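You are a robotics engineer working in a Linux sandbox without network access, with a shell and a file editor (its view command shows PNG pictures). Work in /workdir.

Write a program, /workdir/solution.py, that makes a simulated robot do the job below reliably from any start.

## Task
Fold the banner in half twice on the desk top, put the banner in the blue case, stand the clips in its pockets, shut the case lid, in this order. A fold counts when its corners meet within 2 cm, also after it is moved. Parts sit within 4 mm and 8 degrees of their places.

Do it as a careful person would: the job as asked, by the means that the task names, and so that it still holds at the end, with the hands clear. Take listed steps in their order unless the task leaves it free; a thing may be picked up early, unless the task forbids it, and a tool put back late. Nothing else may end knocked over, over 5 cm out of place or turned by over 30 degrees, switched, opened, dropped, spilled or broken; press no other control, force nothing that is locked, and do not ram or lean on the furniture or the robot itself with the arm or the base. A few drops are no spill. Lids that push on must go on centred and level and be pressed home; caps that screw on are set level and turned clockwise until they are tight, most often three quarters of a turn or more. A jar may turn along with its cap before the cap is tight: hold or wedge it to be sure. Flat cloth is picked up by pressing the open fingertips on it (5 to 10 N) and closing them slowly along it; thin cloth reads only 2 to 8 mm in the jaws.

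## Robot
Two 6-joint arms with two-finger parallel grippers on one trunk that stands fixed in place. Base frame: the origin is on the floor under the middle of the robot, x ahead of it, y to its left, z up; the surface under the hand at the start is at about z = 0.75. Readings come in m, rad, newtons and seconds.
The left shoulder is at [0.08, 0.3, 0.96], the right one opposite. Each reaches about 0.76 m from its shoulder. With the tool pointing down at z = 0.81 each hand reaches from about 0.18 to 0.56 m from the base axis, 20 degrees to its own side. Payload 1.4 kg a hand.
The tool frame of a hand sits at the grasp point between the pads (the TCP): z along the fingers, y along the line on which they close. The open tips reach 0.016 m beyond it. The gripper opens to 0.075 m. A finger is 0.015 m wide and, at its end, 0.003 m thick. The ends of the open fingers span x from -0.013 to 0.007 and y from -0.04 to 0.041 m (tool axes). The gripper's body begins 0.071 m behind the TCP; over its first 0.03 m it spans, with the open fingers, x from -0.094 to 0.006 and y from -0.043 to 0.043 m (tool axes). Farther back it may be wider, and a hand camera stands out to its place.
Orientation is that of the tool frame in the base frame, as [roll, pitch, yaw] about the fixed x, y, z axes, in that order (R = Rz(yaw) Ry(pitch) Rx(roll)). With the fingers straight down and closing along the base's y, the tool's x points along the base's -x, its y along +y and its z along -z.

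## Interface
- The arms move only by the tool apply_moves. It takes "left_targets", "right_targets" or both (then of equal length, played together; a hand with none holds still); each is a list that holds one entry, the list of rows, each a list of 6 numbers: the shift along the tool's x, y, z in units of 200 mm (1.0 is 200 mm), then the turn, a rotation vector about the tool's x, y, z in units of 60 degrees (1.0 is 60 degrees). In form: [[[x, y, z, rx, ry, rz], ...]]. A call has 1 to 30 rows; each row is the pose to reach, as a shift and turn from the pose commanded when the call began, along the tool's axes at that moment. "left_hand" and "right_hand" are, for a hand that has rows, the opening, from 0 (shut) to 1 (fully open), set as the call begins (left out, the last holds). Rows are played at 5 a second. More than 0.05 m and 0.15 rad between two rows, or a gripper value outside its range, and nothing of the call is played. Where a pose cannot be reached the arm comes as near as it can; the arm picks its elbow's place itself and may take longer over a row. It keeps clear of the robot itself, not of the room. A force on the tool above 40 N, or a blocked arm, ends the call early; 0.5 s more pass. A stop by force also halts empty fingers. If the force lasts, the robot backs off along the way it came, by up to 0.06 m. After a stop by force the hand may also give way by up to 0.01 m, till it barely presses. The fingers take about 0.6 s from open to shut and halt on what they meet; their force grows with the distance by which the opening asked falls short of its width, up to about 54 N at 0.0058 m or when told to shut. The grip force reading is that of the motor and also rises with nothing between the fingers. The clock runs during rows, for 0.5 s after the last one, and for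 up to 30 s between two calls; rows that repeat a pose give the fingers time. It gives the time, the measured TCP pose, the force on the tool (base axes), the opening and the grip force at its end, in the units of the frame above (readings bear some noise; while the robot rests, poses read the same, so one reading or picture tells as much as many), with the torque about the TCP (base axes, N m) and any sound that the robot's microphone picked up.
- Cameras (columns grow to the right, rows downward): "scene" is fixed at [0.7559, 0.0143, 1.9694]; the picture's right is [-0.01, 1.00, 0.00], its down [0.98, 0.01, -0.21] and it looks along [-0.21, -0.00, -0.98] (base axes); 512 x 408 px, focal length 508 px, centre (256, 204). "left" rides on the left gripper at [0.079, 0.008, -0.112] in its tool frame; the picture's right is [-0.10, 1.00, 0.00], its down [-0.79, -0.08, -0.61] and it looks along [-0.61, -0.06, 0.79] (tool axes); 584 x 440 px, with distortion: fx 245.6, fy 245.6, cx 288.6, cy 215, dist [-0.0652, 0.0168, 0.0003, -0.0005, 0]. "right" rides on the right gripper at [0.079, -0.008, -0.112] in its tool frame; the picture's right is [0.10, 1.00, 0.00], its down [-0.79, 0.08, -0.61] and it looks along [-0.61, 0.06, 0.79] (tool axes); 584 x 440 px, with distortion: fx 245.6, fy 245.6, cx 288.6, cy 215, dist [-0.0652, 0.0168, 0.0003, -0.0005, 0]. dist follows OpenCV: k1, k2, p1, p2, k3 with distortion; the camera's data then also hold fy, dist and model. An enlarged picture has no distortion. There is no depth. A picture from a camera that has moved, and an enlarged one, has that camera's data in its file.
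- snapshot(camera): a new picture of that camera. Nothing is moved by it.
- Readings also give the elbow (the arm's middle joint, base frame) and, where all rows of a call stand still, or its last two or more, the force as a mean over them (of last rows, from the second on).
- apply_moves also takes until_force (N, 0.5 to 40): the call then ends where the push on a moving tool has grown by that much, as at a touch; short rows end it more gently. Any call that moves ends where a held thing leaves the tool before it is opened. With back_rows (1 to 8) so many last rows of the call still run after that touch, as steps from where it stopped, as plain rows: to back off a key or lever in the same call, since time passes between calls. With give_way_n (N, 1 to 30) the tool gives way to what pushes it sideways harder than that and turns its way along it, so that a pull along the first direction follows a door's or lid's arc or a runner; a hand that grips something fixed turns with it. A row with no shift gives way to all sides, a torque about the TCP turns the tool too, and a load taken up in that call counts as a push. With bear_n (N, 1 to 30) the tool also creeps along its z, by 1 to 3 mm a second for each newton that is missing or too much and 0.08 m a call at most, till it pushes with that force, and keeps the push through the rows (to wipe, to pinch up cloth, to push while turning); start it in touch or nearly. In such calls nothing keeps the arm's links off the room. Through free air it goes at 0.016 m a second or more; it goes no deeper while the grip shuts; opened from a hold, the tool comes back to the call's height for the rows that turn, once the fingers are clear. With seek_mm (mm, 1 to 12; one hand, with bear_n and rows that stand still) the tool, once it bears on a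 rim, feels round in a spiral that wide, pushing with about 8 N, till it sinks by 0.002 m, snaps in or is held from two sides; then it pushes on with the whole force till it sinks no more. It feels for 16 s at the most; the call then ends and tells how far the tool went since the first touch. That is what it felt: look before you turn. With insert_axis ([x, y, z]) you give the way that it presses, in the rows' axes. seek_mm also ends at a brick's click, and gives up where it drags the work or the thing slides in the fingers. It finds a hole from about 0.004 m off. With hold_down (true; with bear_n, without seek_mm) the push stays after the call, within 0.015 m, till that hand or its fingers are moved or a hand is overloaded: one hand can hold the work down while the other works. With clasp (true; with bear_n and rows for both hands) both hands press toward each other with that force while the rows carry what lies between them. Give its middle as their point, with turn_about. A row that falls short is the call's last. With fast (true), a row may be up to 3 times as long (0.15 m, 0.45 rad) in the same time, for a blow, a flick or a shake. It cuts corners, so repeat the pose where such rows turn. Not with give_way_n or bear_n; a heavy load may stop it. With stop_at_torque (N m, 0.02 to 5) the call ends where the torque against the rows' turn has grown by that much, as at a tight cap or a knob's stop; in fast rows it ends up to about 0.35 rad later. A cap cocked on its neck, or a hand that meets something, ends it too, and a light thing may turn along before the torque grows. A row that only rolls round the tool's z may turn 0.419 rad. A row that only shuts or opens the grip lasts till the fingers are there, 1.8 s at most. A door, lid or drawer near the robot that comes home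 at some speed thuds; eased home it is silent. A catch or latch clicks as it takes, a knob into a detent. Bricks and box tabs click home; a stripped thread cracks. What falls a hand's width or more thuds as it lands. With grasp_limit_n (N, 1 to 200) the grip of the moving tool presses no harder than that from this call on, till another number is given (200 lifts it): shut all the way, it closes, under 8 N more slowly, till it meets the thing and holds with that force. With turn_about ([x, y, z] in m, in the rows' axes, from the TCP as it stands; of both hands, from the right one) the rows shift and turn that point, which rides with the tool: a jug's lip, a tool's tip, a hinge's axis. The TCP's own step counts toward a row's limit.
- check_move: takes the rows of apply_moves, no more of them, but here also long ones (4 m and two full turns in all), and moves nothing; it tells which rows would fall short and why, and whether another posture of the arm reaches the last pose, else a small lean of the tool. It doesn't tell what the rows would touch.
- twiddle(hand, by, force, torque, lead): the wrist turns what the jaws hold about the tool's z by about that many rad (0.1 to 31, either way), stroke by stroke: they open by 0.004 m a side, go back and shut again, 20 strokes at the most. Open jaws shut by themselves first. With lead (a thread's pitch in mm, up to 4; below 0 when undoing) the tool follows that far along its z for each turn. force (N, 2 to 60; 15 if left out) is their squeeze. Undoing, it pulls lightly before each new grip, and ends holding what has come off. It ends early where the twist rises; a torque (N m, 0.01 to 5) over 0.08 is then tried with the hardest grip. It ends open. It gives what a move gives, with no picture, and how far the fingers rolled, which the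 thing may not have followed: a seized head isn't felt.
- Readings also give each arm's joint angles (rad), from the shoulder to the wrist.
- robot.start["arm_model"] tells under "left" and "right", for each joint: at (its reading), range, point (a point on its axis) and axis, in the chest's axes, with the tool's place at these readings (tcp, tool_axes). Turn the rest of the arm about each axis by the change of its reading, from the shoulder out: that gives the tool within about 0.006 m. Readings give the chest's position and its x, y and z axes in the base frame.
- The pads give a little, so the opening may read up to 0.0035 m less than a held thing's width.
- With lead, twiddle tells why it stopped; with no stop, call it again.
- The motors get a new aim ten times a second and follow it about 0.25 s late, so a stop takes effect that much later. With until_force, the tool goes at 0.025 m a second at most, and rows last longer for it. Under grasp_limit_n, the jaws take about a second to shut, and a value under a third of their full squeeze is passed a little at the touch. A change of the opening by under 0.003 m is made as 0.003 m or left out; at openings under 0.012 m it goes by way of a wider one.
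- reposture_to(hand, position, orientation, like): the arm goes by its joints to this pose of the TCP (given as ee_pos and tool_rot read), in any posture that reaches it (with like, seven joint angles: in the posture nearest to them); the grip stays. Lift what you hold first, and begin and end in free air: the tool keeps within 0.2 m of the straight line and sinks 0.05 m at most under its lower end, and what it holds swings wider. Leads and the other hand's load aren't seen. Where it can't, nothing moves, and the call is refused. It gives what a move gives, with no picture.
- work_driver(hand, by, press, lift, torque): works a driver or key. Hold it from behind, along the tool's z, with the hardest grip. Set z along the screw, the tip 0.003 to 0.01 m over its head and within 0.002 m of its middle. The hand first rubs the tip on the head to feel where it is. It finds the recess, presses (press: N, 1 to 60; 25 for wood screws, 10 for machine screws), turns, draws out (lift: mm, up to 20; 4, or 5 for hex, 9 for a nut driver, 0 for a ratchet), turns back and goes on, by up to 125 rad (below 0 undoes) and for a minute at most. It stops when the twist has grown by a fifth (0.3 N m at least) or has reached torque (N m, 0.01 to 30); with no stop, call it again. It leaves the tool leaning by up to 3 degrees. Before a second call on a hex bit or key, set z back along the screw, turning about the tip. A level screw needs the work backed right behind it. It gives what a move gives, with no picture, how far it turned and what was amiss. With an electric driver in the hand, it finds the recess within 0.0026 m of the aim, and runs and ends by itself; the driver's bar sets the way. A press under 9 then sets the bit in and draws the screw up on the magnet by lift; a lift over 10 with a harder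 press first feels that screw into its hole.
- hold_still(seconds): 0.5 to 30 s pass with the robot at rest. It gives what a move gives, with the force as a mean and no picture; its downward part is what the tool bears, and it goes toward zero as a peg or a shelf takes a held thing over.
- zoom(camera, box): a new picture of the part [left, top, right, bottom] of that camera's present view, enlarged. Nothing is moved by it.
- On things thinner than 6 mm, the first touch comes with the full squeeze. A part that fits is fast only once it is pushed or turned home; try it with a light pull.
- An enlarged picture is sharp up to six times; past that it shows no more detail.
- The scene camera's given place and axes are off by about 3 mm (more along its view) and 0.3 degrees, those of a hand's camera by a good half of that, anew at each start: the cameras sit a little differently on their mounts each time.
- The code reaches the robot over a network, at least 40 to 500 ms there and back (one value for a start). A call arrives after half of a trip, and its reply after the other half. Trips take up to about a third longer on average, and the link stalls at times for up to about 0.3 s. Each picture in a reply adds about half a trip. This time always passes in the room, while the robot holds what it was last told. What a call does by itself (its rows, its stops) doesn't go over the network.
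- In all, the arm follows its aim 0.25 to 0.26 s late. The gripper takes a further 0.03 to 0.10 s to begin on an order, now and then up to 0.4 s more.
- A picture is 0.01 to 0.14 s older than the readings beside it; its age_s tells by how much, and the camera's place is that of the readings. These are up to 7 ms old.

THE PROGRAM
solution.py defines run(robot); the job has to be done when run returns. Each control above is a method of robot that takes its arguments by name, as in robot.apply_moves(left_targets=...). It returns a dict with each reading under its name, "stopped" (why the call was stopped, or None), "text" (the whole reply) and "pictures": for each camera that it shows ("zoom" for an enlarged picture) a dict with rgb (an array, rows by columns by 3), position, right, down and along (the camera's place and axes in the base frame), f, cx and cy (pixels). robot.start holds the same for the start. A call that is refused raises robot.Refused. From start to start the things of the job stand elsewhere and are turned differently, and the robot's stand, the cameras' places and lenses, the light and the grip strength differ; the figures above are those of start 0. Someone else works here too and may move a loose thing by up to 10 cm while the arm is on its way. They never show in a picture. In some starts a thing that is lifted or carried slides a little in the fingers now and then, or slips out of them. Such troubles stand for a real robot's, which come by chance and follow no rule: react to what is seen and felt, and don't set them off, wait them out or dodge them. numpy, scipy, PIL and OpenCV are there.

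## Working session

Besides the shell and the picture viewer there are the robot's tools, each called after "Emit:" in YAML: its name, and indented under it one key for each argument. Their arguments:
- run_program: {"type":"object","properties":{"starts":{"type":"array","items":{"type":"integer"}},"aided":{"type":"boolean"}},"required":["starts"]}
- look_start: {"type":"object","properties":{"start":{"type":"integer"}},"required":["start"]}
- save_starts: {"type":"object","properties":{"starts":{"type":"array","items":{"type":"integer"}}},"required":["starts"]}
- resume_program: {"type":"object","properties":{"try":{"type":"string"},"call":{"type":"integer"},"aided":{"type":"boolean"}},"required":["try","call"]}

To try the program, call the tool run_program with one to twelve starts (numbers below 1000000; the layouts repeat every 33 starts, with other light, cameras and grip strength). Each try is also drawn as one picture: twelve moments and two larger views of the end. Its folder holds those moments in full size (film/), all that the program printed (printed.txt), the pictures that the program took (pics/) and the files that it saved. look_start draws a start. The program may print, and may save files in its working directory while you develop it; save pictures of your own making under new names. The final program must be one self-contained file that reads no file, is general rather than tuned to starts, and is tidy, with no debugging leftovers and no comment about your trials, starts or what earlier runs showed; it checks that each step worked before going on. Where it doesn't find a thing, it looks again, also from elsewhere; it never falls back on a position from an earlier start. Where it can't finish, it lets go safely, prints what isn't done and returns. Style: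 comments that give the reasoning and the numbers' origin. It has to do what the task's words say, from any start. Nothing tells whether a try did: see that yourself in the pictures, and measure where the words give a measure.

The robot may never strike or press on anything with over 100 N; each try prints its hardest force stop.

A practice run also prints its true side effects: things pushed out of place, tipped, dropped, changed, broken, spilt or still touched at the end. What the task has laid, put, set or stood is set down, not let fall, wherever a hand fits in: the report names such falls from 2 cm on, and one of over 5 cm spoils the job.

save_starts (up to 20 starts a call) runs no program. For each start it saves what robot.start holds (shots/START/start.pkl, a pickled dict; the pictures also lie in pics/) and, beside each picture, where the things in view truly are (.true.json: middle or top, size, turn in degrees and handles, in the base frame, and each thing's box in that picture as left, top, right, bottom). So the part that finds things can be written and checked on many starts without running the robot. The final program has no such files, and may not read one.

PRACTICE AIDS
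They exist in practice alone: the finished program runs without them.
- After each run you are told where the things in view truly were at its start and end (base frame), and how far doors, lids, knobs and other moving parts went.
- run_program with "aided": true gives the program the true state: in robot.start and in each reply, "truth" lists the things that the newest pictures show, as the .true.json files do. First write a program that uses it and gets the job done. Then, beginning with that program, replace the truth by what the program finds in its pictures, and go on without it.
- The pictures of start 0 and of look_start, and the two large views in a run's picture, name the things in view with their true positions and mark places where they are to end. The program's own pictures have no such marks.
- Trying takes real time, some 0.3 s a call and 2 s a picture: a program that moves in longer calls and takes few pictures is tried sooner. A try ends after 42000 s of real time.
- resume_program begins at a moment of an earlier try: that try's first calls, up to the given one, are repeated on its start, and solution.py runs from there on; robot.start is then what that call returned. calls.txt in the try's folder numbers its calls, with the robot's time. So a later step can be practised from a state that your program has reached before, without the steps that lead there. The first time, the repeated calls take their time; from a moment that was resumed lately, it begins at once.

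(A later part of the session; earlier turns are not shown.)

```bash
cd /workdir && cat src/65_stow.py src/90_run.py src/30_bannerview.py
```

```text
# ---------------------------------------------------------------------------------------------
# Putting the banner in the case
# ---------------------------------------------------------------------------------------------

STOW_HEIGHT = 0.108
TAIL = 0.18  # how much of the packet trails behind the fingers
TAIL_Y = 0.097  # where the packet's corners come to lie: it is 0.21 m long, in a case of 0.25 m


class Stower(Folder):
    """Takes the packet by the middle of its crease, all layers together, and draws it into the case."""

    def way_in(self, grip):
        """Poses that draw the packet over the wall and down to the floor.

        The hand stays high till the tail has dropped off the rim: lower, the tail would stand up against the wall and flip over.
        It keeps the tilt of its grip, as a tilt would steer the cloth aside.
        """
        case = self.case
        axes = yawed(case.yaw) @ turn([0.2, 0, 0]) @ tool(0, grip.tilt)
        start, rest = case.local(fingertips(grip.pose(0)))[1], TAIL_Y - TAIL
        stations = [(max(start - 0.06, 0.18), 0.075), (0.14, STOW_HEIGHT), (CASE_INSIDE - 0.92 * TAIL, STOW_HEIGHT),
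                    (rest + 0.01, 0.06), (rest, 0.028), (rest, CASE_FLOOR + 0.012)]
        return [(case.point([BAY_X, y, height]) - TIP * axes[:, 2], axes) for y, height in stations]

    def draw_in(self, grip):
        if not self.eyes.check_case(self.case):
            self.eyes.find_case(self.eyes.scene())
        grip.height -= 0.003
        # If need be the outer layer will do, as the inner one lies within it all the way.
        self.shut_on(grip, 2)
        if self.holds("right") and not self.arms.go("right", *self.way_in(grip), speed=[0.1] * 2 + [0.06] * 4) and self.holds("right"):
            dbg_hover(self, 'right'); dbg_spread(self, 'inside', Lane(self.case.place, 0))
            self.release({"right": -0.4 * across(heading(self.case.yaw))}, 0.04)

    def look_at_case(self, *heights):
        """The banner in the case and beside it as if it lay at each of these heights, with its outline in the case's frame."""
        self.park()
        self.locate_case()
        low, high = self.case.place - 0.16, self.case.place + [0.16, 0.28]
        camera = self.eyes.desk(low, high)
        views = [BannerView(camera, low, high, height) for height in heights]
        return [(view, (view.line - self.case.place) @ yawed(self.case.yaw)[:2, :2]) for view in views]

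    def is_stowed(self):
        """Whether the banner lies within the rim and clear of the pockets, with its layers still on one another."""
        (view, outline), (_, at_rim) = self.look_at_case(CASE_FLOOR + LAYER, CASE_RIM)
        dbg_view(view, self)
        if not view.found:
            return False
        width, length = sorted(cv2.minAreaRect(outline.astype(np.float32))[1])
        log('STOWED x', mm([outline[:, 0].min(), outline[:, 0].max()]), 'y', mm([outline[:, 1].min(), outline[:, 1].max()]), 'rim', mm(np.abs(at_rim).max(0)), 'size', mm([width, length]))
        dbg_fold(self, 3, Sheet(view, self.case.yaw - np.pi / 2)); dbg_stowed(self)
        return (outline[:, 0].min() > DIVIDER_X[0] - 0.006 and np.abs(at_rim).max() < CASE_HALF + 0.004
                and abs(width - SHORT / 2) < 0.025 and -0.05 < length - LONG / 2 < 0.025)

    def take_out(self):
        """Lift the banner back onto the desk if any of it is in the case. Returns whether it was."""
        for attempt in range(4):
            [(view, outline)] = self.look_at_case(CASE_FLOOR + LAYER)
            if np.abs(outline).max(1).min(initial=1) > CASE_HALF + 0.01:
                return attempt > 0
            # The hand fits in the middle of the bay, and beside the case.
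            x, y, _ = np.moveaxis(self.case.local(view.chart.points), -1, 0)
            free = (abs(x - 0.015) < 0.05) & (abs(y) < 0.06) | (abs(x) < 0.08) & (y > CASE_HALF + 0.07)
            depth = ndimage.distance_transform_edt(view.mask) * free
            place, ahead = view.chart.points[np.unravel_index(depth.argmax(), depth.shape)][:2], heading(self.case.yaw)
            tip = Tip.side(place - PLEAT_INSET * ahead, ahead)
            if depth.max() > 0 and self.pinch([Pinch("right", tip, self.case.yaw, 0.3, ON_TIP)], flat=True):
                # High enough for the banner to hang clear of the walls, should it fall open.
                self.arms.go("right", *(upright("right", at(place + [-0.05, aside], 0.45), self.case.yaw) for aside in (0, 0.3)))
            self.let_go()
        raise Trouble("the banner lies badly in the case and would not come out")

    def stow(self, grip):
        """Returns whether the packet is in the case. If it is not, the banner is on the desk."""
        self.draw_in(grip)
        if not self.holds("right") and self.is_stowed():
            return True
        self.let_go()
        self.take_out()
        return False

    def pack(self, make_room):
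        """Spread, fold twice and stow. Whichever of these goes wrong, the banner is spread out anew."""
        while True:
            sheet = self.spread(make_room)
            self.locate_case()
            strip = self.fold_once(sheet)
            grip = strip and self.fold_again(strip)
            if grip and self.stow(grip):
                return
# ---------------------------------------------------------------------------------------------
# The job
# ---------------------------------------------------------------------------------------------


def get_ready(crew):
    """Clear the scene camera's view, find the case, and learn from it how far off arms and cameras are."""
    arms = crew.arms
    arms.follow({hand: [raised(arms.aim[hand], 0.04), PARKED[hand]] for hand in HANDS}, 0.4)
    crew.locate_case()
    calibrate(crew.eyes)


def run(robot):
    arms = Arms(robot)
    eyes = Eyes(robot, arms)
    cloth, clips, lid = Stower(arms, eyes), ClipHands(arms, eyes), LidHand(arms, eyes)
    steps = [("find the case", lambda: get_ready(cloth)),
             ("fold the banner twice and put it in the case", lambda: cloth.pack(clips.clear_lane)),
             ("stand the clips in the pockets", clips.stand_clips),
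             ("shut the lid", lid.shut_lid)]
    for number, (_, step) in enumerate(steps):
        try:
            step()
        except (Trouble, robot.Refused) as trouble:
            print(f"Stopped, as {trouble}. Not done: " + "; ".join(name for name, _ in steps[number:]) + ".")
            with suppress(Trouble, robot.Refused):
                if eyes.case:
                    cloth.let_go()
            return
    print("The banner is folded and in the case, the clips stand in the pockets, and the lid is shut.")
# ---------------------------------------------------------------------------------------------
# Seeing the banner
# ---------------------------------------------------------------------------------------------

LONG, SHORT = 0.42, 0.297  # the banner's sides, measured where it lay flat


class Tip:
    """A pointed place of the banner's outline, with the two edges that leave it."""

    def __init__(self, place, edges, index=0):
        self.place, self.edges, self.index = place, edges, index
        self.inward = unit(edges[0] + edges[1])
        self.angle = float(np.arccos(np.clip(edges[0] @ edges[1], -1, 1)))
        self.lack = 0.0  # by how much the cloth falls short of it

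    @classmethod
    def square(cls, place, inward):
        return cls(place, [heading(bearing(inward) + side * np.pi / 4) for side in (-1, 1)])

    @classmethod
    def side(cls, place, inward):
        """A place on a straight edge."""
        tip = cls(place, [-across(inward), across(inward)])
        tip.inward = inward
        return tip


class BannerView:
    """The banner's outline on the desk and the tips of that outline, from one picture."""

    def __init__(self, camera, low, high, height=0.002):
        self.camera = camera
        self.chart = chart = Chart(low, high, height)
        self.tint = camera.sample(np.where(camera.hidden, 0, purpleness(camera.rgb)), chart.points)
        self.hidden = cv2.dilate(camera.sample(camera.hidden.astype(np.uint8), chart.points, 1), disc(4))
        self.hidden[[0, 1, -2, -1]] = self.hidden[:, [0, 1, -2, -1]] = 1
        ground = cv2.morphologyEx((self.tint > 0.3).astype(np.uint8), cv2.MORPH_OPEN, disc(1))
        # The print is too pale to tell from the floor by itself, but it is never far from the ground colour.
        mask = ground | (cv2.morphologyEx(ground, cv2.MORPH_CLOSE, disc(11)) & (self.tint > 0.06))
        labels, count = ndimage.label(ndimage.binary_fill_holes(cv2.morphologyEx(mask, cv2.MORPH_CLOSE, disc(2))))
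        sizes = np.bincount(labels.ravel(), minlength=2)[1:]
        self.mask = labels == 1 + sizes.argmax()
        self.area = sizes.max() * chart.cell**2
        self.found = self.area > 4e-4
        self.tips, self.line = [], np.zeros((0, 2))
        if self.found:
            self.middle = chart.points[self.mask][:, :2].mean(0)
            self.line = self._even(chart.outline(self.mask))
            self.seen = chart.read(self.hidden, self.line) == 0
            self.tips = self._find_tips()

    @staticmethod
    def _even(line):
        """The outline smoothed and with one point for each millimetre."""
        line = ndimage.gaussian_filter1d(line, 1.5, axis=0, mode="wrap")
        line = np.vstack([line, line[:1]])
        run = np.append(0, np.cumsum(np.linalg.norm(np.diff(line, axis=0), axis=1)))
        steps = np.arange(0, run[-1], 0.001)
        return np.column_stack([np.interp(steps, run, line[:, k]) for k in (0, 1)])

    def _find_tips(self):
        line = self.line
        ahead, behind = np.roll(line, -18, 0) - line, np.roll(line, 18, 0) - line
        opening = (np.arctan2(behind[:, 1], behind[:, 0]) - np.arctan2(ahead[:, 1], ahead[:, 0])) % (2 * np.pi)
        sharpest = (opening == ndimage.minimum_filter1d(opening, 31, mode="wrap")) & (opening < np.radians(140))
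        return [self._tip_at(index) for index in np.flatnonzero(sharpest & self.seen)]

    def _tip_at(self, index):
        sides = [self.line[(index + sign * np.arange(5, 26)) % len(self.line)] for sign in (1, -1)]
        edges = [unit(side[10:].mean(0) - side[:10].mean(0)) for side in sides]
        tip = Tip(self.line[index], edges, index)
        if tip.angle > np.radians(150):
            tip.inward = across(unit(edges[0] - edges[1]))
        return tip

    def tip_toward(self, direction):
        """The place of the outline that sticks out farthest in a direction."""
        index = int(np.argmax(self.line @ direction))
        return min([tip for tip in self.tips if norm(tip.place - self.line[index]) < 0.012] or [self._tip_at(index)],
                   key=lambda tip: tip.angle)

    def straight(self, index, steps):
        """A point of the line that fits the outline these steps on from an index, and its direction."""
        part = self.line[(index + steps) % len(self.line)]
        way = np.linalg.svd(part - part.mean(0), full_matrices=False)[2][0]
        return part.mean(0), way * np.sign(way @ (part[-1] - part[0]))

    def corner_toward(self, direction):
        """The corner farthest in a direction, placed where its two edges would meet even if it is turned in."""
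        corner = self.tip_toward(direction)
        for _ in range(2):
            (first, onward), (second, back) = (self.straight(corner.index, sign * np.arange(28, 86)) for sign in (1, -1))
            if abs(onward @ back) < 0.9:
                place = first + onward * np.linalg.solve(np.column_stack([onward, -back]), second - first)[0]
                gaps = np.linalg.norm(self.line - place, axis=1)
                corner = Tip(place, [onward, back], int(gaps.argmin()))
                corner.lack = max(0.0, -cv2.pointPolygonTest(self.line.astype(np.float32), tuple(map(float, place)), True))
        return corner

    def along_edge(self, corner, sign, distance):
        """The place on the outline that far from a corner, counterclockwise if the sign is 1."""
        order = (corner.index + sign * np.arange(len(self.line))) % len(self.line)
        index = order[np.argmax(np.linalg.norm(self.line[order] - corner.place, axis=1) >= distance)]
        return Tip.side(self.line[index], across(self.straight(index, np.arange(-22, 41) * sign)[1] * sign))

    def printed(self, lane, aheads, lefts):
        """The share of the banner that shows print in this part of a lane."""
        local = lane.local(self.chart.points[..., :2] - lane.origin)
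        part = (cv2.erode(self.mask.astype(np.uint8), disc(4)) > 0) & (self.hidden == 0)
        for axis, (low, high) in enumerate((aheads, lefts)):
            part &= (low < local[..., axis]) & (local[..., axis] < high)
        return (self.tint[part] < 0.3).sum() / (part.sum() + 100)


class Lane:
    """A strip of the desk along which the banner is drawn out; its trailing edge comes to rest at the origin."""

    def __init__(self, origin, slant, cost=0.0):
        self.origin, self.slant, self.cost = np.array(origin), slant, cost
        self.ahead, self.left = heading(slant), across(heading(slant))

    @classmethod
    def behind(cls, tips):
        """The lane that starts at an end of the banner, given as its left and right tip."""
        return cls((tips[0].place + tips[1].place) / 2, bearing(tips[0].place - tips[1].place) - np.pi / 2)

    def point(self, ahead, left=0.0):
        return self.origin + ahead * self.ahead + left * self.left

    def local(self, way):
        return np.stack([way @ self.ahead, way @ self.left], -1)

    def sides(self, ahead, width):
        """The places that far ahead on the left and the right edge of a cloth in the lane."""
        return [Tip.side(self.point(ahead, side * width / 2), -side * self.left) for side in (1, -1)]

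    def ends(self, depth, left=0.0):
        """The places on the far and the near edge of a cloth in the lane."""
        return [Tip.side(self.point(depth, left), -self.ahead), Tip.side(self.point(0, left), self.ahead)]


class Sheet(Lane):
    """The banner as a lane of about the given slant that starts between its two near corners.

    Where a hand hides its far edge, a place on that edge is given.
    """

    def __init__(self, view, slant, far=None):
        way = Lane([0, 0], slant)
        self.view, self.near = view, [view.corner_toward(0.8 * side * way.left - way.ahead) for side in (1, -1)]
        lane = Lane.behind(self.near)
        super().__init__(lane.origin, lane.slant)
        self.width = norm(self.near[0].place - self.near[1].place)
        local = self.local(view.line - self.origin)
        self.extent = np.ptp(local, axis=0)
        # The depth in each of five strips, which a layer that sticks out adds to.
        strips = [local[abs(local[:, 1] - share * self.width) < 0.06 * self.width, 0] for share in (0.4, 0.2, 0, -0.2, -0.4)]
        self.depths = np.array([(strip.max() if far is None else self.local(far - self.origin)[0]) - strip.min() if len(strip) else 0.0
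                                for strip in strips])
        self.depth = float(np.median(self.depths))
        log('sheet', mm(self.origin), round(self.slant, 2), 'w', mm(self.width), 'd', mm(self.depths), 'ext', mm(self.extent), 'corners', [(mm(c.lack), round(np.degrees(c.angle))) for c in self.near], 'A', round(view.area, 3))

    def is_neat(self, width, depth, doubt=0.0):
        """Whether its outline is that of a good fold of this size, if its depth is in doubt by so much.

        Layers that are 2 cm apart add as much to the width, or half as much to the depth; a rounded crease takes some off.
        """
        return (width - 0.014 < self.width and self.extent[1] < width + 0.016 and max(corner.lack for corner in self.near) < 0.013
                and depth - 0.022 - doubt < self.depths.min() and self.depths.max() < depth + 0.008 + doubt)

    def on_sides(self, distance):
        """The places on the left and the right edge that far from the near corners."""
        return [self.view.along_edge(corner, sign, distance) for corner, sign in zip(self.near, (-1, 1))]
```

```bash
cd /workdir && cat dev/dbg.py | head -230; ls runs/046_start0 runs/046_start0/* | head -80
```

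```text
_job=run
import time as _time, pickle as _pickle
_T0=_time.time()
_A=[None]
def log(*x):
    t=_A[0].state['time'] if _A[0] else 0
    with open('log.txt','a') as f: print(f"[{t}|{_time.time()-_T0:.0f}]",*x,file=f)
def thing(r,name): return [t for t in r.get('truth',[]) if t['name']==name]
def show(a,tag,hands=HANDS):
    _A[0]=a
    for h in hands:
        p,R=a.pose(h)
        log(tag,h[0],p.round(3),'err',np.round((p-a.aim[h][0])*1000).astype(int),np.round(np.degrees(turn_between(a.aim[h][1],R))).astype(int),'F',a.state[h+'_force'],'gap',a.gap(h),(a.state['stopped'] or '')[:90])
def mm(v): return str(np.round(np.asarray(v)*1000).astype(int).tolist()).replace(' ','')
def corners(r):
    t=thing(r,'banner')
    return np.array(t[0]['own_corners']) if t else None
def ban(r,tag=''):
    t=thing(r,'banner')
    if t:
        C=np.array(t[0]['own_corners'])
        log('  ban',tag,mm(C-[0,0,.75]),t[0].get('lies_open'),mm(t[0]['top_z']-.75),mm([norm(C[i]-C[(i+1)%4]) for i in range(4)])); return C
def hung(s,tag,hand='left'):
    s.eyes.robot.snapshot(camera='scene'); C=corners(s.eyes.robot.last)
    if C is not None and tag in('single','taut'): log('  ',tag,[mm(np.linalg.norm(C-fingertips(s.arms.pose(h)),axis=1)/10) for h in ([hand] if tag=='single' else HANDS)])
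    elif C is not None: log('  ',tag,mm((C-s.arms.pose(hand)[0])/10),mm([norm(C[i]-C[(i+1)%4]) for i in range(4)]))
def proj0(c,p):
    d=np.array(p)-c['position']; z=d@c['along']
    return np.array([c['cx']+c['f']*(d@c['right'])/z,c['cy']+c['f']*(d@c['down'])/z])
def zoom_at(robot,c,p,half):
    u=proj0(c,p); r=half*c['f']/((np.array(p)-c['position'])@c['along'])
    box=[max(0,int(u[0]-r)),max(0,int(u[1]-r)),min(512,int(u[0]+r)),min(408,int(u[1]+r))]
    return robot.zoom(camera='scene',box=box)
def lean(hand,p,yaw=None,tmin=0.0,room=0.2):
    o=outward(hand,p)
    for t in np.arange(tmin,1.5,0.05):
        R=tool(o if yaw is None else yaw,t,o)
        if joint_room(hand,np.array(p),R)>room: return np.array(p),R
    log('unreachable',hand,p); return np.array(p),tool(o if yaw is None else yaw,0.6,o)
import re as _re
CAP=[400]
class TimeUp(BaseException): pass
class Spy:
    "keeps the truth of the last picture"
    def __init__(s,r): s.r=r; s.start=r.start; s.last=r.start; s.Refused=r.Refused; s.n=0; s.t=0; s.ex=''
    def __getattr__(s,k):
        f=getattr(s.r,k)
        def g(*a,**kw):
            out=f(*a,**kw); s.n+=1
            s.t=out.get('time',getattr(s,'t',0))
            if out.get('pictures'): s.last=out
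            for t in out.get('truth') or []:
                if t['name']=='blue case':
                    c=np.array([*t['centre'][:2],t['yaw']*.002]); o=vars(s).setdefault('c0',c)
                    if norm(c-o)>.004: s.c0=c; log('CASE MOVED',mm(c[:2]-o[:2]),round((c[2]-o[2])/.002))
            if out.get('stopped'): log('STOP',out['stopped'].split(';')[0].replace('stopped in ','').replace('the force on the tool passed its limit at','FORCE')[:70],*([] if 'left the tool' in out['stopped'] else [(out[h+'_ee_pos'],out[h+'_force'],np.round(out[h+'_joint angles'],2).tolist(),len(kw.get(h+'_targets',[[]])[0]),np.round(kw.get(h+'_targets',[[[0]]])[0][-1],2).tolist()) for h in HANDS if h+' hand' in out['stopped']]))
            if k not in('snapshot','zoom'):
                ex=[l for l in out.get('text','').splitlines() if l.strip() and not _re.match(r'(time|left_|right_|chest|stopped)',l) and 'stopped in row' not in l and 'joints allow' not in l and 'stops so far' not in l]
                if ex and ' '.join(ex)!=getattr(s,'ex',''): s.ex=' '.join(ex); log('TEXT',s.n,s.ex[:330])
            if s.t>CAP[0]: raise TimeUp()
            return out
        return g
def run(robot):
    import traceback
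    try: main(Spy(robot))
    except TimeUp: log('TIME UP')
    except Exception: log(traceback.format_exc()[-900:])
_N=[0]
def save_view(v,label=''):
    im=np.ascontiguousarray(v.camera.sample(v.camera.rgb,v.chart.points)[...,::-1])
    px=lambda p:tuple(int(round(x)) for x in ((p-v.chart.low)/v.chart.cell)[::-1])
    if v.found:
        for p in v.line[::3]: cv2.circle(im,px(p),0,(0,255,0),-1)
        for t in v.tips:
            col=(0,255,255)
            for e in t.edges: cv2.line(im,px(t.place),px(t.place+e*0.02),col,1)
            cv2.putText(im,f'{np.degrees(t.angle):.0f}',px(t.place-0.016*t.inward),0,0.6,col,2)
    cv2.putText(im,label+f' A={v.area:.3f}',(3,im.shape[0]-8),0,0.7,(255,255,255),2)
    _N[0]+=1; cv2.imwrite(f'view{_N[0]:02d}.jpg',im)
CK={}
def checkpoint(tag,a,e,extra=None):
    A={k:v for k,v in vars(a).items() if k!='robot'}; A['state']={k:v for k,v in a.state.items() if k not in('pictures','truth')}
    E={k:v for k,v in vars(e).items() if k not in('robot','arms','overview','case','first_case')}
    ov=dict(vars(e.overview)); ov['rgb']=e.overview.rgb.shape
    _pickle.dump(dict(n=a.robot.n,A=A,E=E,ov=ov,case=vars(e.case),first=vars(e.first_case),extra=extra,t=a.robot.t),open(f'ck_{tag}.pkl','wb'))
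    log('checkpoint',tag,a.robot.n)
def restore(robot):
    import base64
    cks=[_pickle.loads(base64.b64decode(v)) for v in CK.values()]
    c=min(cks,key=lambda c:abs(c['t']-robot.start['time'])); log('restored',c['n'],c['t'],robot.start['time'])
    def mk(cls,d): o=cls.__new__(cls); vars(o).update(d); return o
    a=mk(Arms,c['A']); a.robot=robot; e=mk(Eyes,c['E']); e.robot,e.arms=robot,a
    e.overview=mk(Camera,c['ov']); e.overview.rgb=np.zeros(c['ov']['rgb'],np.uint8); e.case=mk(Case,c['case']); e.first_case=mk(Case,c['first'])
    robot.n=c['n']; _A[0]=a; robot.extra=c['extra']
    return a,e
def begin(robot):
    if CK and robot.start.get('time',1)>0: return restore(robot)
    a=Arms(robot); _A[0]=a; e=Eyes(robot,a)
    a.follow({k:[(a.aim[k][0]+[0,0,0.04],a.aim[k][1]),PARKED[k]] for k in HANDS},speed=0.4)
    Crew(a,e).locate_case(); calibrate(e); checkpoint('cal',a,e)
    return a,e
def start_no():
    import os,re
    return os.getcwd()
def which(robot):
    "layout number from the truth"
    b=thing(robot.start,'banner')[0]['own_corners'][0]
    return min(LAYOUTS,key=lambda k:norm(np.array(LAYOUTS[k])-b))
def tclips(robot): log('  true',[(t['centre'],t['yaw'],t['tilt']) for t in robot.last.get('truth',[]) if 'clip' in t['name'] or t['name']=='blue case'])
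LAYOUTS={0: [0.41, 0.13, 0.774], 1: [0.371, 0.095, 0.752], 2: [0.264, 0.204, 0.766], 3: [0.355, 0.111, 0.76], 4: [0.384, 0.037, 0.776], 5: [0.43, -0.028, 0.779], 6: [0.461, 0.215, 0.751], 7: [0.455, 0.172, 0.764], 8: [0.339, 0.218, 0.768], 9: [0.455, 0.103, 0.768], 10: [0.451, 0.269, 0.766], 11: [0.374, 0.198, 0.764], 12: [0.416, 0.285, 0.763], 13: [0.463, 0.358, 0.768], 14: [0.434, 0.213, 0.751], 15: [0.409, 0.361, 0.765], 16: [0.43, -0.039, 0.76], 17: [0.359, 0.042, 0.765], 18: [0.434, 0.183, 0.754], 19: [0.412, 0.157, 0.77], 20: [0.351, 0.272, 0.754], 21: [0.394, 0.184, 0.766], 22: [0.449, 0.252, 0.764], 23: [0.359, 0.181, 0.765], 24: [0.354, 0.311, 0.776], 25: [0.341, 0.253, 0.765], 26: [0.44, 0.336, 0.768], 27: [0.438, 0.376, 0.759], 28: [0.355, 0.179, 0.762], 29: [0.404, -0.034, 0.76], 30: [0.4, 0.203, 0.773], 31: [0.424, 0.162, 0.751], 32: [0.388, 0.235, 0.758]}
def dbg_view(v,s): save_view(v); ban(s.eyes.robot.last)
def dbg_hung(s,*a): hung(s,*a)
_V={}
def dbg_near(v,hand): _V[hand]=v
def dbg_corner(ex,c,hand):
    v=_V[hand]
    log('  corner',hand[0],'exp',mm(ex.place),'got',c and (mm(c.place-ex.place),mm(c.missing)))
    im=np.ascontiguousarray(v.camera.sample(v.camera.rgb,v.chart.points)[...,::-1])
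    px=lambda p:tuple(int(round(x)) for x in ((p-v.chart.low)/v.chart.cell)[::-1])
    if v.found:
        for p in v.line[v.seen][::3]: cv2.circle(im,px(p),0,(0,255,0),-1)
    cv2.circle(im,px(ex.place),2,(255,255,0),-1)
    if c: cv2.circle(im,px(c.place),2,(0,0,255),-1)
    _N[0]+=1; cv2.imwrite(f'corner{_N[0]:02d}.jpg',im)
def dbg_pinch(s,ps,tag):
    a=s.arms
    for p in ps:
        q,R=a.pose(p.hand); t=fingertips((q,R))-fingertips(p.pose(0))
        p.note=(getattr(p,'note','') if tag!='press' else '')+f" {tag} {1000*t[:2]@p.closing:.0f},{1000*t[:2]@across(p.closing):.0f},{1000*t[2]:.0f}"
        if tag=='up': log('pinch',p.hand[0],mm(p.tip.place),f'ang {np.degrees(p.tip.angle):.0f} yaw {np.degrees(p.yaw):.0f} tilt {p.tilt:.1f} askew {np.degrees(np.arccos(min(1,p.closing@p.tip.inward))):.0f}',p.note,'gap',a.gap(p.hand))
        if tag=='up': s.eyes.robot.snapshot(camera=p.hand)
def inlane(C,lane): return mm([[*lane.local(c[:2]-lane.origin),c[2]-.75] for c in C])
def dbg_release(s,tag,lane,places):
    a=s.arms
    if tag in('down','open','pinched'):
        for h in HANDS:
            if stride(a.aim[h],PARKED[h])>.01: s.eyes.robot.snapshot(camera=h)
    C=corners(s.eyes.robot.last)
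    if tag=='down': log('  tips',[(inlane([fingertips(a.pose(h))],lane),places and mm(lane.local(fingertips(a.pose(h))[:2]-places[h])),round(np.degrees(yaw_of(a.pose(h)[1])-lane.slant)),round(float(np.arccos(-a.pose(h)[1][2,2])),2)) for h in HANDS])
    if C is not None: log('  ',tag,inlane(C,lane))
def truth_now(s):
    s.eyes.robot.snapshot(camera='scene'); return corners(s.eyes.robot.last)
def dbg_halves(s,tag,lane):
    C=truth_now(s)
    if C is None: return
    m=(fingertips(s.arms.pose('left'))+fingertips(s.arms.pose('right')))/2
    log('  ',tag,mm([[*lane.local((c-m)[:2]),(c-m)[2]] for c in C]),'span',mm(s.span()))
def dbg_single(s,hand,lane):
    C=truth_now(s); s.eyes.robot.snapshot(camera=hand)
    if C is None: return
    m=fingertips(s.arms.pose(hand)); log('   hung1',mm([[*lane.local((c-m)[:2]),(c-m)[2]] for c in C]),'gap',s.arms.gap(hand))
def dbg_fold(s,n,lane):
    C=corners(s.eyes.robot.last)
    if C is None: return True
    if n==1:
        i=np.argsort(C[:,:2]@lane.left); e=[]
        for k in (i[2:],i[:2]):
            k=k[np.argsort(C[k,2])]; e.append(C[k[1]]-C[k[0]])
        worst=max(map(norm,e)); log('FOLD1 true',mm(worst),'top-bottom l,r',[mm([*lane.local(x[:2]),x[2]]) for x in e],inlane(C,lane))
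    else:
        worst=max(norm(p-q) for p in C for q in C); log('FOLD%d true'%n,mm(worst),inlane(C,lane))
    checkpoint(f'fold{n}',s.arms,s.eyes,(lane.origin,lane.slant))
    s.worst=worst
    if n<3:
        save_view(lane.view,f"{s.arms.state['time']:.0f} F{n} {1000*worst:.0f}")
        for k in ([0,1] if n==1 else [int(lane.near[1].place[0]<lane.near[0].place[0])]): shot2(s.eyes,lane.near[k],f'{s.arms.state["time"]:.0f} F{n} {1000*worst:.0f}')
    return worst<(.06 if n==1 else .09)
def dbg_pocket(s,pocket):
    T=s.eyes.robot.last.get('truth',[]); c=[t for t in T if t['name']=='blue case']
    cl=[t for t in T if 'clip' in t['name']]
    if cl:
        q=s.arms.pose('right')[0]; t=min(cl,key=lambda t:norm(np.array(t['centre'])-q))
        o=np.array(c[0]['centre'][:2]) if c else s.case.place
        log('    true',mm(np.array(t['centre'])-[o[0]+POCKET_X,o[1]+pocket,.769]),t['yaw'],t['tilt'],c and (c[0]['centre'][:2],c[0]['yaw']),'F',s.arms.state['right_force'])
def dbg_steps(s,pocket,steps):
    if not getattr(s,'stepwise',False): yield steps; return
    for part in (steps[:2],steps[2:3],steps[3:4],steps[4:]):
        yield part
        if part[-1] is not steps[-1]: s.eyes.robot.snapshot(camera='right'); dbg_pocket(s,pocket)
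def dbg_lid(s,tag,shift):
    s.eyes.robot.snapshot(camera='right'); a=s.arms
    log('lid',tag,'shift',mm(shift),'err',mm(a.pose('right')[0]-a.aim['right'][0]),'gap',a.gap('right'),a.state['right_force'],[(t['name'],t.get('now'),t.get('centre')) for t in s.eyes.robot.last.get('truth',[]) if t['name'] in('case lid','blue case')])
def dbg_seated(s,pocket):
    cam=s.eyes.from_hand('right'); case=s.eyes.case_from('right',cam); dbg_pocket(s,pocket)
    if case: seated_in(cam,*case,pocket)
_K=[0]
def shot(e,hand,p,r,tag):
    "zoomed picture round p with the true corners drawn in"
    robot=e.robot
    if hand=='scene':
        cam=e.scene(box_corners(np.array(p)-[r,r,0],np.array(p)+[r,r,0.01]))
    else:
        a=e.arms; c0=e.from_hand(hand); u=np.clip(c0.pixels(np.array(p)),r,[584-r,440-r])
        cam=Camera(robot.zoom(camera=hand,box=[int(u[0]-r),int(u[1]-r),int(u[0]+r),int(u[1]+r)])['pictures']['zoom'])
        (ra,rx),(pt,ax)=a.reading(hand),a.pose(hand)
        cam=cam.moved(np.append(pt-ra,turn_between(rx,ax)),ra); cam=cam.moved((e.mount_error[hand].reshape(2,3)@ax.T).ravel(),pt)
    im=np.clip(cam.rgb[...,::-1]*1.4,0,255).astype(np.uint8).copy(); C=ban(robot.last,tag)
    for c in ([] if C is None else C):
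        u,v=(tuple(int(x) for x in np.clip(cam.pixels(q),-999,1999)) for q in (c,at(c,0))); cv2.circle(im,u,3,(0,0,255),-1); cv2.line(im,u,v,(0,255,0),1)
    cv2.putText(im,tag,(3,22),0,.7,(0,255,255),2); _K[0]+=1; cv2.imwrite(f'shot{_K[0]:02d}.jpg',im); return C
def shot2(e,t,tag):
    global log
    keep,log=log,lambda *x:None
    try: shot(e,'scene',at(t.place+0.025*t.inward,0),0.06,tag)
    finally: log=keep
def dbg_view(v,s): save_view(v,f"{s.arms.state['time']:.0f}")
def dbg_sheet(s,sheet):
    C=corners(s.eyes.robot.last)
    if C is None or sheet.view.area<.06: return
    i=np.argsort(C[:,:2]@sheet.ahead); out=[]
    for k in (i[:2],i[2:]):
        for j in k[np.argsort(-C[k,:2]@sheet.left)]: out.append(f'{j}:'+mm([*sheet.local(C[j,:2]-sheet.origin),C[j,2]-.75]))
    log('  TRUE',' '.join(out))
def dbg_enough(s,sheet,turns): return turns>=getattr(s,'enough',9) and s.is_open(sheet)
def dbg_keel(s,tag,strip):
    o=strip.point(0.1); cam=s.eyes.scene(box_corners(at(o,0)-[.17,.25,0],at(o,0)+[.17,.25,.01])); C=corners(s.eyes.robot.last)
    _K[0]+=1; im=np.clip(cam.rgb[...,::-1]*1.3,0,255).astype(np.uint8).copy(); cv2.putText(im,tag,(3,22),0,.7,(0,255,255),2); cv2.imwrite(f'shot{_K[0]:02d}.jpg',im)
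    if C is not None: log('  keel',tag,inlane(C,strip),[s.arms.gap(h) for h in HANDS])
def dbg_hover(s,hand):
    s.eyes.robot.snapshot(camera=hand)

def dbg_fold(s,n,lane,*size):
    if not lane: log('FOLD%d not laid'%n); return
    C=corners(s.eyes.robot.last); worst=-.001; neat=size and lane.is_neat(*size)
    if C is not None and n==1:
        i=np.argsort(C[:,:2]@lane.left); e=[]
        for k in (i[2:],i[:2]):
            k=k[np.argsort(C[k,2])]; e.append(C[k[1]]-C[k[0]])
        worst=max(map(norm,e)); log('FOLD1 true',mm(worst),neat,'top-bottom l,r',[mm([*lane.local(x[:2]),x[2]]) for x in e],inlane(C,lane))
    elif C is not None:
runs/046_start0/calls.txt
runs/046_start0/ck_flat_269.pkl
runs/046_start0/ck_fold1_290.pkl
runs/046_start0/ck_fold3_374.pkl
runs/046_start0/ck_stowed.pkl
runs/046_start0/film.png
runs/046_start0/log.txt
runs/046_start0/printed.txt
runs/046_start0/shot01.jpg
runs/046_start0/shot02.jpg
runs/046_start0/shot03.jpg
runs/046_start0/shot04.jpg
runs/046_start0/solution.py
runs/046_start0/view01.jpg
runs/046_start0/view02.jpg
runs/046_start0/view03.jpg
runs/046_start0/view04.jpg
runs/046_start0/view05.jpg
runs/046_start0/view06.jpg
runs/046_start0/view07.jpg
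runs/046_start0/view08.jpg
runs/046_start0/view09.jpg
runs/046_start0/view10.jpg
runs/046_start0/view11.jpg
runs/046_start0/view12.jpg
runs/046_start0/view13.jpg
runs/046_start0/view14.jpg
runs/046_start0/view15.jpg
runs/046_start0/view16.jpg
runs/046_start0/view17.jpg

runs/046_start0:
calls.txt
ck_flat_269.pkl
ck_fold1_290.pkl
ck_fold3_374.pkl
ck_stowed.pkl
film
film.png
log.txt
pics
printed.txt
shot01.jpg
shot02.jpg
shot03.jpg
shot04.jpg
solution.py
view01.jpg
view02.jpg
view03.jpg
view04.jpg
view05.jpg
view06.jpg
view07.jpg
view08.jpg
view09.jpg
view10.jpg
view11.jpg
view12.jpg
view13.jpg
view14.jpg
view15.jpg
view16.jpg
view17.jpg

runs/046_start0/film:
00_0s.png
01_46s.png
02_81s.png
03_131s.png
04_197s.png
05_276s.png
06_343s.png
07_429s.png
08_485s.png
09_580s.png
10_663s.png
11_802s.png

runs/046_start0/pics:
```

```bash
cd /workdir && awk -F'[][|]' '$2>400 && $2<640' runs/046_start0/log.txt | cut -c1-230
```

```text
[405.5|3039] clips [('[301,462]', 34, np.float64(1.0)), ('[374,465]', 119, np.float64(1.0)), ('[508,489]', 4, np.float64(1.0)), ('[563,472]', 18, np.float64(1.0))]
[405.5|3046] sheet [305,153] -0.03 w 418 d [256,257,256,256,256] ext [259,421] corners [('6', 88), ('1', 92)] A 0.106
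[405.5|3046]   TRUE 0:[0,207,1] 3:[-3,-206,1] 1:[220,199,10] 2:[218,-209,5]
[405.5|3046] ROUND turn True
[422.7|3173] pinch l [354,359] ang 180 yaw 87 tilt 0.0 askew 90  press 3,1,-1 shut -5,2,-1 up -3,2,27 gap 0.002
[422.7|3178] pinch r [341,-57] ang 180 yaw 88 tilt 0.0 askew 90  press -1,-2,5 shut -6,-2,5 up -1,-1,23 gap 0.0022
[428.6|3239] taut 387
[428.6|3243]    taut ['[2,23,46,40]', '[41,47,24,3]']
[428.6|3243] lane [298,105] 0.0 cost 1.2
[435.1|3309]    shaken [[0,2,-3],[3,2,-25],[3,-39,-25],[1,-39,-4]] [222,410,217,411]
[452.1|3455] clips [('[301,462]', 34, np.float64(1.0)), ('[374,465]', 119, np.float64(1.0)), ('[508,489]', 5, np.float64(1.0)), ('[563,472]', 18, np.float64(1.0))]
[452.1|3463] sheet [311,114] -0.04 w 416 d [240,239,248,256,258] ext [262,420] corners [('3', 92), ('2', 91)] A 0.102
[452.1|3463]   TRUE 1:[0,206,10] 2:[-3,-205,1] 0:[195,208,2] 3:[218,-201,5]
[452.1|3465] case [435,-318] [ -0.2 105.1] 0.97
[452.1|3465] checkpoint flat_269 269
[452.1|3468] plan ([('[469,315]', 88, 0), ('[452,-97]', 89, 0)], '[353,135]') 1.5
[471.3|3631] pinch l [469,315] ang 180 yaw 88 tilt 0.0 askew 90  press -2,0,-1 shut 1,0,-2 up -0,-3,23 gap 0.002
[471.3|3636] pinch r [452,-97] ang 180 yaw 89 tilt 0.0 askew 90  press -0,-4,4 shut -4,-0,4 up -1,-1,22 gap 0.002
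[478.8|3740]    still [[8,209,-123],[-9,208,-123],[-3,-204,-139],[14,-203,-138]] span 375
[484.3|3802]    down [[-126,209,-12],[-124,206,0],[-126,-206,-10],[-121,-207,-11]] span 375
[492.7|3847] sheet [353,137] 0.0 w 419 d [148,148,149,149,149] ext [153,418] corners [('5', 90), ('1', 92)] A 0.061
[492.7|3847] FOLD1 true 12 True top-bottom l,r ['[1,-3,12]', '[-5,1,1]'] [[0,207,1],[1,204,13],[-1,-208,3],[4,-209,2]]
[492.7|3847] checkpoint fold1_290 290
[492.7|3849] plan 0 [371,137] [(-0.15, -0.6), (np.float64(0.75), 0.0)] ('[407,260]', np.float64(-1.5)) 1.3
[513.5|4013] pinch l [508,137] ang 180 yaw 0 tilt 0.0 askew 90  press 1,0,-0 shut 6,-1,-1 up 1,3,21 gap 0.0022
[522.1|4065]   keel ridge [[13,199,1],[14,196,13],[19,-195,3],[22,-196,2]] [0.0403, 0.04]
[527.1|4083]    hover r [-2,-1,-2]
[536.7|4201]    risen 15 [0,0,-1]
[543.0|4276]    shut [0,0,-1] 0.0033
[543.0|4282]   keel right [[0,182,1],[2,181,12],[19,-195,3],[22,-196,2]] [0.0403, 0.0033]
[549.4|4348]    hover l [-2,0,-3]
[559.6|4460]    risen 6 [-1,0,-1]
[566.8|4541]    shut [-4,-4,-1] 0.0022
[566.8|4546]   keel left [[18,180,1],[21,179,13],[21,-194,3],[24,-195,2]] [0.0022, 0.0033]
[579.3|4674]    still [[0,-35,-206],[-15,-34,-203],[7,-45,-206],[3,-38,-209]] span 110
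[595.9|4876]    down [[-182,-53,-16],[-181,-49,-3],[-177,-66,-17],[-183,-59,-17]] span 110
[608.0|5062]    opened 21 [[5,-55,2],[6,-51,14],[10,-67,1],[4,-61,1]]
[611.4|5109]    FOLD2 unseen 22 [[9,-58,2],[9,-54,14],[15,-70,1],[9,-64,1]]
[611.4|5119] case [435,-318] [ -0.2 105. ] 0.95
[614.6|5153]    risen 13 [-1,1,0]
[617.3|5191]    shut [0,1,0] 0.0026
[627.8|5326]    inside 21 [[-35,107,7],[-30,105,19],[-45,107,5],[-42,107,6]]
[635.1|5365] case [435,-318] [ -0.2 105.1] 0.96
[635.1|5367] STOWED x [-44,112] y [-101,111] rim [118,118] size [155,209]
[635.1|5367] sheet [468,-210] -1.53 w 155 d [208,208,206,208,207] ext [209,155] corners [('3', 88), ('3', 89)] A 0.03
[635.1|5367] FOLD3 true 21 () [[-1,-68,7],[1,-63,19],[-2,-78,5],[-2,-75,6]]
[635.1|5367] checkpoint fold3_374 374
[635.1|5368]   ban stowed [[400,-211,7],[405,-213,19],[390,-211,5],[393,-211,6]] 0.27 20 [13,21,3,7]
[635.1|5368] checkpoint stowed 375
[635.1|5370] case [435,-318] [ -0.2 105.1] 0.97
[635.1|5372] clips at case [] []
[635.1|5374] clips [('[301,462]', 34, np.float64(1.0)), ('[374,465]', 119, np.float64(1.0)), ('[508,489]', 5, np.float64(1.0)), ('[563,472]', 18, np.float64(1.0))]
```

```bash
cd /workdir && p(){ awk -F'[][|]' -v a=$2 -v b=$3 '$2>=a && $2<=b' runs/046_start$1/log.txt | grep -v -E "clips|checkpoint|\] case " | sed 's/|[0-9]*\]/]/; s/np.float64//g' | cut -c1-200; }; echo == 1; p 1 300 365; p 1 608 740; echo == 16; p 16 328 396; echo == 13; p 13 452 616
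```

```text
== 1
[302.4] sheet [344,106] -0.0 w 418 d [146,147,148,149,147] ext [150,417] corners [('3', 91), ('1', 93)] A 0.061
[302.4] FOLD1 true 4 True top-bottom l,r ['[2,2,0]', '[-3,-2,1]'] [[1,212,1],[-1,210,1],[-1,-205,2],[2,-203,1]]
[302.4] plan 0 [362,106] [(-0.15, -0.45), ((0.6), 0.0)] ('[399,265]', (-1.35)) 1.7
[321.4] pinch l [499,106] ang 180 yaw -0 tilt 0.0 askew 90  press -1,1,3 shut 7,-0,2 up -1,4,18 gap 0.0018
[328.1]   keel ridge [[17,202,1],[15,199,1],[26,-192,1],[28,-196,1]] [0.0398, 0.0402]
[332.1]    hover r [1,-1,0]
[338.6]    risen 12 [-1,-1,-1]
[343.5]    shut [0,-1,-1] 0.0019
[343.5]   keel miss [[17,202,2],[2,187,1],[26,-192,1],[28,-196,1]] [0.0398, 0.0019]
[344.9]    risen 10 [0,-1,1]
[349.3]    shut [0,-1,1] 0.0019
[349.3]   keel miss [[17,202,2],[2,187,1],[26,-192,1],[28,-196,1]] [0.0398, 0.0019]
[353.0]    risen 8 [0,2,0]
[358.5]    shut [0,1,0] 0.0021
[358.5]   keel miss [[17,203,2],[-23,162,1],[2,-173,1],[26,-194,2]] [0.0398, 0.0021]
[358.5]   keel right [[17,203,2],[-23,162,1],[2,-173,1],[26,-194,2]] [0.0398, 0.0021]
[363.5] sheet [337,82] 0.07 w 355 d [157,143,147,148,149] ext [160,397] corners [('0', 114), ('23', 85)] A 0.055
[363.5] ROUND diagonal False
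[610.4] sheet [343,108] -0.0 w 420 d [145,148,150,148,147] ext [150,418] corners [('3', 89), ('5', 90)] A 0.061
[610.4] FOLD1 true 12 True top-bottom l,r ['[-3,0,3]', '[2,7,9]'] [[2,212,4],[5,212,1],[2,-205,1],[4,-198,10]]
[610.4] plan 0 [361,108] [(-0.15, -0.45), ((0.6), 0.0)] ('[399,265]', (-1.35)) 1.7
[627.9] STOP row 3 (left hand): the held thing left the tool
[629.8] pinch l [498,107] ang 180 yaw -0 tilt 0.0 askew 90  press -1,-1,3 shut 8,-2,2 up 2,-0,22 gap 0.0
[641.4] pinch l [498,107] ang 180 yaw -0 tilt 0.0 askew 90  press 1,-1,3 shut 1,-2,3 up 3,1,18 gap 0.0018
[649.9]   keel ridge [[42,196,3],[43,196,1],[48,-197,1],[50,-190,10]] [0.0398, 0.0402]
[654.1]    hover r [2,0,1]
[660.7]    risen 12 [-2,-2,-2]
[666.2]    shut [-2,0,0] 0.0029
[666.2]   keel right [[27,186,4],[28,186,1],[34,-188,1],[31,-170,11]] [0.0398, 0.0029]
[669.1]    hover l [-2,-1,1]
[676.5]    risen 8 [-1,0,-2]
[681.3]    shut [0,1,2] 0.0018
[681.3]   keel left [[31,185,4],[32,185,1],[34,-188,1],[31,-171,11]] [0.0018, 0.0029]
[691.8]    still [[-20,-19,-195],[-1,-7,-201],[-2,-35,-208],[17,-57,-182]] span 117
[704.2]    down [[-185,-46,-13],[-185,-39,-15],[-187,-64,-16],[-160,-83,-16]] span 118
[714.3]    opened 50 [[4,-48,4],[4,-40,2],[2,-66,1],[29,-84,1]]
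[717.1]    FOLD2 unseen 50 [[8,-53,4],[6,-46,2],[9,-71,1],[40,-83,1]]
[719.7]    risen 10 [0,0,0]
[721.8]    shut [1,1,0] 0.0029
[731.4]    inside 40 [[-39,91,9],[-27,107,6],[-49,102,5],[-54,78,5]]
[736.7] STOWED x [-52,116] y [-118,117] rim [124,124] size [159,221]
[736.7] sheet [457,-211] -1.42 w 164 d [202,215,219,223,218] ext [226,163] corners [('10', 94), ('14', 85)] A 0.031
[736.7] FOLD3 true 40 () [[8,-62,9],[-6,-48,6],[-4,-70,5],[20,-79,5]]
[736.7]   ban stowed [[397,-228,9],[409,-212,6],[387,-217,5],[382,-242,5]] 0.27 49 [20,23,25,21]
[739.4] sight l [5,3] 36 foot -2 1.0
== 16
[330.6] sheet [351,-36] 0.04 w 418 d [145,148,148,149,149] ext [154,421] corners [('3', 89), ('0', 93)] A 0.061
[330.6] FOLD1 true 14 True top-bottom l,r ['[1,-12,7]', '[-1,-5,1]'] [[15,214,1],[15,202,8],[17,-210,2],[18,-205,1]]
[330.6] plan 0.3 [369,-35] [(0, -0.75), ((0.75), 0.0)] ('[367,157]', (-1.2)) 1.7
[346.1] pinch l [506,-30] ang 180 yaw 2 tilt 0.3 askew 90  press 1,2,5 shut 2,9,4 up -1,3,24 gap 0.0021
[353.7]   keel ridge [[44,200,1],[44,188,9],[25,-203,2],[25,-198,1]] [0.0402, 0.0402]
[358.4]    hover r [1,1,1]
[365.9]    risen 6 [0,-1,0]
[373.8]    shut [1,-1,1] 0.0018
[373.8]   keel miss [[47,205,1],[33,178,8],[22,-201,2],[26,-200,1]] [0.0402, 0.0018]
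[378.1]    risen 4 [1,0,1]
[383.0]    shut [0,0,0] 0.0018
[383.0]   keel miss [[47,205,1],[32,177,8],[21,-201,2],[26,-200,1]] [0.0402, 0.0018]
[384.3]    risen 2 [0,1,1]
[389.8]    shut [1,1,1] 0.0018
[389.8]   keel miss [[49,212,1],[29,178,8],[19,-197,2],[23,-197,1]] [0.0402, 0.0018]
[389.8]   keel right [[49,212,1],[29,178,8],[19,-197,2],[23,-197,1]] [0.0402, 0.0018]
[394.3] sheet [364,-28] -0.01 w 410 d [147,149,147,150,150] ext [161,409] corners [('14', 88), ('0', 92)] A 0.058
[394.3] ROUND diagonal False
== 13
[454.6] sheet [344,242] 0.01 w 420 d [149,149,148,148,146] ext [153,421] corners [('3', 94), ('2', 91)] A 0.062
[454.6] FOLD1 true 11 True top-bottom l,r ['[0,-2,8]', '[-1,11,0]'] [[-5,207,9],[-5,209,1],[-3,-207,1],[-4,-196,1]]
[454.6] plan 0 [362,243] [(-0.15, -0.15), ((0.75), 0.3)] ('[394,314]', (-1.35)) 1.5
[471.1] pinch l [498,244] ang 180 yaw 0 tilt 0.0 askew 90  press 2,1,5 shut -6,1,5 up 0,-1,21 gap 0.0014
[479.1]   keel ridge [[11,197,8],[10,199,1],[20,-198,1],[19,-187,2]] [0.0394, 0.0401]
[485.5]    hover r [0,-1,-2]
[494.7]    risen 14 [0,-1,-1]
[500.9]    shut [1,0,4] 0.002
[500.9]   keel miss [[3,187,7],[3,191,1],[11,-185,1],[13,-180,2]] [0.0394, 0.002]
[506.3]    risen 12 [1,0,0]
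[513.8]    shut [-1,2,0] 0.0024
[513.8]   keel miss [[3,187,7],[3,191,1],[12,-189,1],[15,-184,2]] [0.0394, 0.0024]
[518.8]    risen 10 [1,-1,0]
[524.7]    shut [2,1,3] 0.0027
[524.7]   keel right [[4,190,7],[4,194,1],[8,-188,1],[11,-184,2]] [0.0394, 0.0027]
[529.6]    hover l [2,-1,2]
[537.4]    risen 11 [-1,0,-1]
[545.0]    shut [0,0,2] 0.002
[545.0]   keel left [[3,191,8],[3,195,1],[21,-183,1],[23,-179,2]] [0.002, 0.0031]
[555.5]    still [[-4,-74,-198],[10,-66,-206],[-12,-28,-206],[-7,-26,-185]] span 112
[570.8]    down [[-183,-98,-11],[-187,-97,-17],[-184,-45,-17],[-170,-43,-17]] span 105
[582.1]    opened 56 [[1,-98,8],[-3,-97,1],[0,-45,1],[14,-43,1]]
[585.3]    FOLD2 unseen 56 [[1,-98,8],[-3,-97,1],[0,-45,1],[14,-43,1]]
[590.2]    risen 12 [1,0,0]
[592.8]    shut [0,0,0] 0.0024
[592.8]   keel miss [[-19,176,8],[-19,182,1],[32,187,1],[34,175,1]] [0.0405, 0.0024]
[596.3]    risen 10 [-1,1,-1]
[599.0]    shut [-1,1,0] 0.0027
[608.1]    inside 40 [[-61,94,11],[-61,99,5],[-26,109,5],[-24,107,5]]
[615.5] STOWED x [-59,122] y [-105,108] rim [113,106] size [181,209]
[615.5] sheet [471,-19] -1.61 w 186 d [193,208,206,210,202] ext [215,181] corners [('11', 89), ('9', 86)] A 0.034
[615.5] FOLD3 true 40 () [[10,-94,11],[5,-94,5],[-6,-59,5],[-4,-57,5]]
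[615.5]   ban stowed [[377,-26,11],[377,-21,5],[412,-11,5],[414,-13,5]] 0.29 25 [8,36,3,40]
```

```bash
cd /workdir && cat dev/shots.py dev/views.py; ls runs/046_start1 runs/046_start13 runs/046_start16 | tr '\n' ' '; ls runs/046_start1/pics | wc -l
```

```text
import sys,glob,cv2,numpy as np
R,cols,W=sys.argv[1],int(sys.argv[2]),int(sys.argv[3])
fs=[f for r in R.split(',') for f in sorted(glob.glob(f'/workdir/runs/{r}/'+(sys.argv[4] if len(sys.argv)>4 else 'shot*.jpg')))]
ims=[]
for f in fs:
    i=cv2.imread(f); k=W/max(i.shape[:2]); i=cv2.resize(i,None,fx=k,fy=k,interpolation=cv2.INTER_AREA); o=np.zeros((W,W,3),np.uint8); o[:len(i),:i.shape[1]]=i[:W,:W]
    if '*' in R or ',' in R: cv2.putText(o,f.split('/')[-2][4:],(3,W-5),0,.45,(0,255,255),1)
    ims.append(o)
ims+=[ims[0]*0]*(-len(ims)%cols)
cv2.imwrite('/workdir/v/a.png',np.vstack([np.hstack(ims[k:k+cols]) for k in range(0,len(ims),cols)])); print(len(fs))
import sys,glob,cv2,numpy as np
# views.py RUN starts cols W : one row per start, duplicates dropped
R,S,cols,W=sys.argv[1],sys.argv[2].split(','),int(sys.argv[3]),int(sys.argv[4]); skip=int(sys.argv[5]) if len(sys.argv)>5 else 2
rows=[]; H=int(W*.66)
for s in S:
    ims=[];prev=None
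    for f in sorted(glob.glob(f'/workdir/runs/{R}_start{s}/view*.jpg'))[skip:]:
        i=cv2.imread(f); k=W/i.shape[1]; i=cv2.resize(i,None,fx=k,fy=k,interpolation=cv2.INTER_AREA)
        o=np.zeros((H,W,3),np.uint8); o[:min(H,len(i))]=i[:H,:W]; o[-14:,:W//2]=i[-14:,:W//2]
        if prev is not None and (np.abs(o.astype(int)-prev).max(2)>40).mean()<0.004: continue
        prev=o.astype(int); o=o.copy(); cv2.putText(o,s,(W-25,H-4),0,.45,(0,255,255),1); ims.append(o)
    rows+=ims
rows+=[rows[0]*0]*(-len(rows)%cols)
cv2.imwrite('/workdir/v/a.png',np.vstack([np.hstack(rows[k:k+cols]) for k in range(0,len(rows),cols)])); print(len(rows))
runs/046_start1: calls.txt ck_flat_199.pkl ck_flat_422.pkl ck_fold1_220.pkl ck_fold1_443.pkl ck_fold3_537.pkl ck_stowed.pkl film film.png log.txt pics printed.txt shot01.jpg shot02.jpg shot03.jpg shot04.jpg shot05.jpg shot06.jpg shot07.jpg shot08.jpg shot09.jpg solution.py view01.jpg view02.jpg view03.jpg view04.jpg view05.jpg view06.jpg view07.jpg view08.jpg view09.jpg view10.jpg view11.jpg view12.jpg view13.jpg view14.jpg view15.jpg view16.jpg view17.jpg view18.jpg view19.jpg view20.jpg view21.jpg view22.jpg view23.jpg view24.jpg  runs/046_start13: calls.txt ck_flat_249.pkl ck_fold1_270.pkl ck_fold3_388.pkl film film.png log.txt pics printed.txt shot01.jpg shot02.jpg shot03.jpg shot04.jpg shot05.jpg shot06.jpg shot07.jpg solution.py view01.jpg view02.jpg view03.jpg view04.jpg view05.jpg view06.jpg view07.jpg view08.jpg view09.jpg view10.jpg view11.jpg view12.jpg view13.jpg view14.jpg view15.jpg view16.jpg view17.jpg view18.jpg view19.jpg view20.jpg view21.jpg view22.jpg view23.jpg view24.jpg  runs/046_start16: calls.txt ck_flat_201.pkl ck_flat_486.pkl ck_flat_523.pkl ck_fold1_222.pkl ck_fold1_544.pkl film film.png log.txt pics printed.txt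 shot01.jpg shot02.jpg shot03.jpg shot04.jpg shot05.jpg solution.py view01.jpg view02.jpg view03.jpg view04.jpg view05.jpg view06.jpg view07.jpg view08.jpg view09.jpg view10.jpg view11.jpg view12.jpg view13.jpg view14.jpg view15.jpg view16.jpg view17.jpg view18.jpg view19.jpg view20.jpg view21.jpg view22.jpg view23.jpg view24.jpg view25.jpg view26.jpg 326
```

```bash
cd /workdir && python3 dev/views.py 046 11,2 8 230 2
```

```text
48
```

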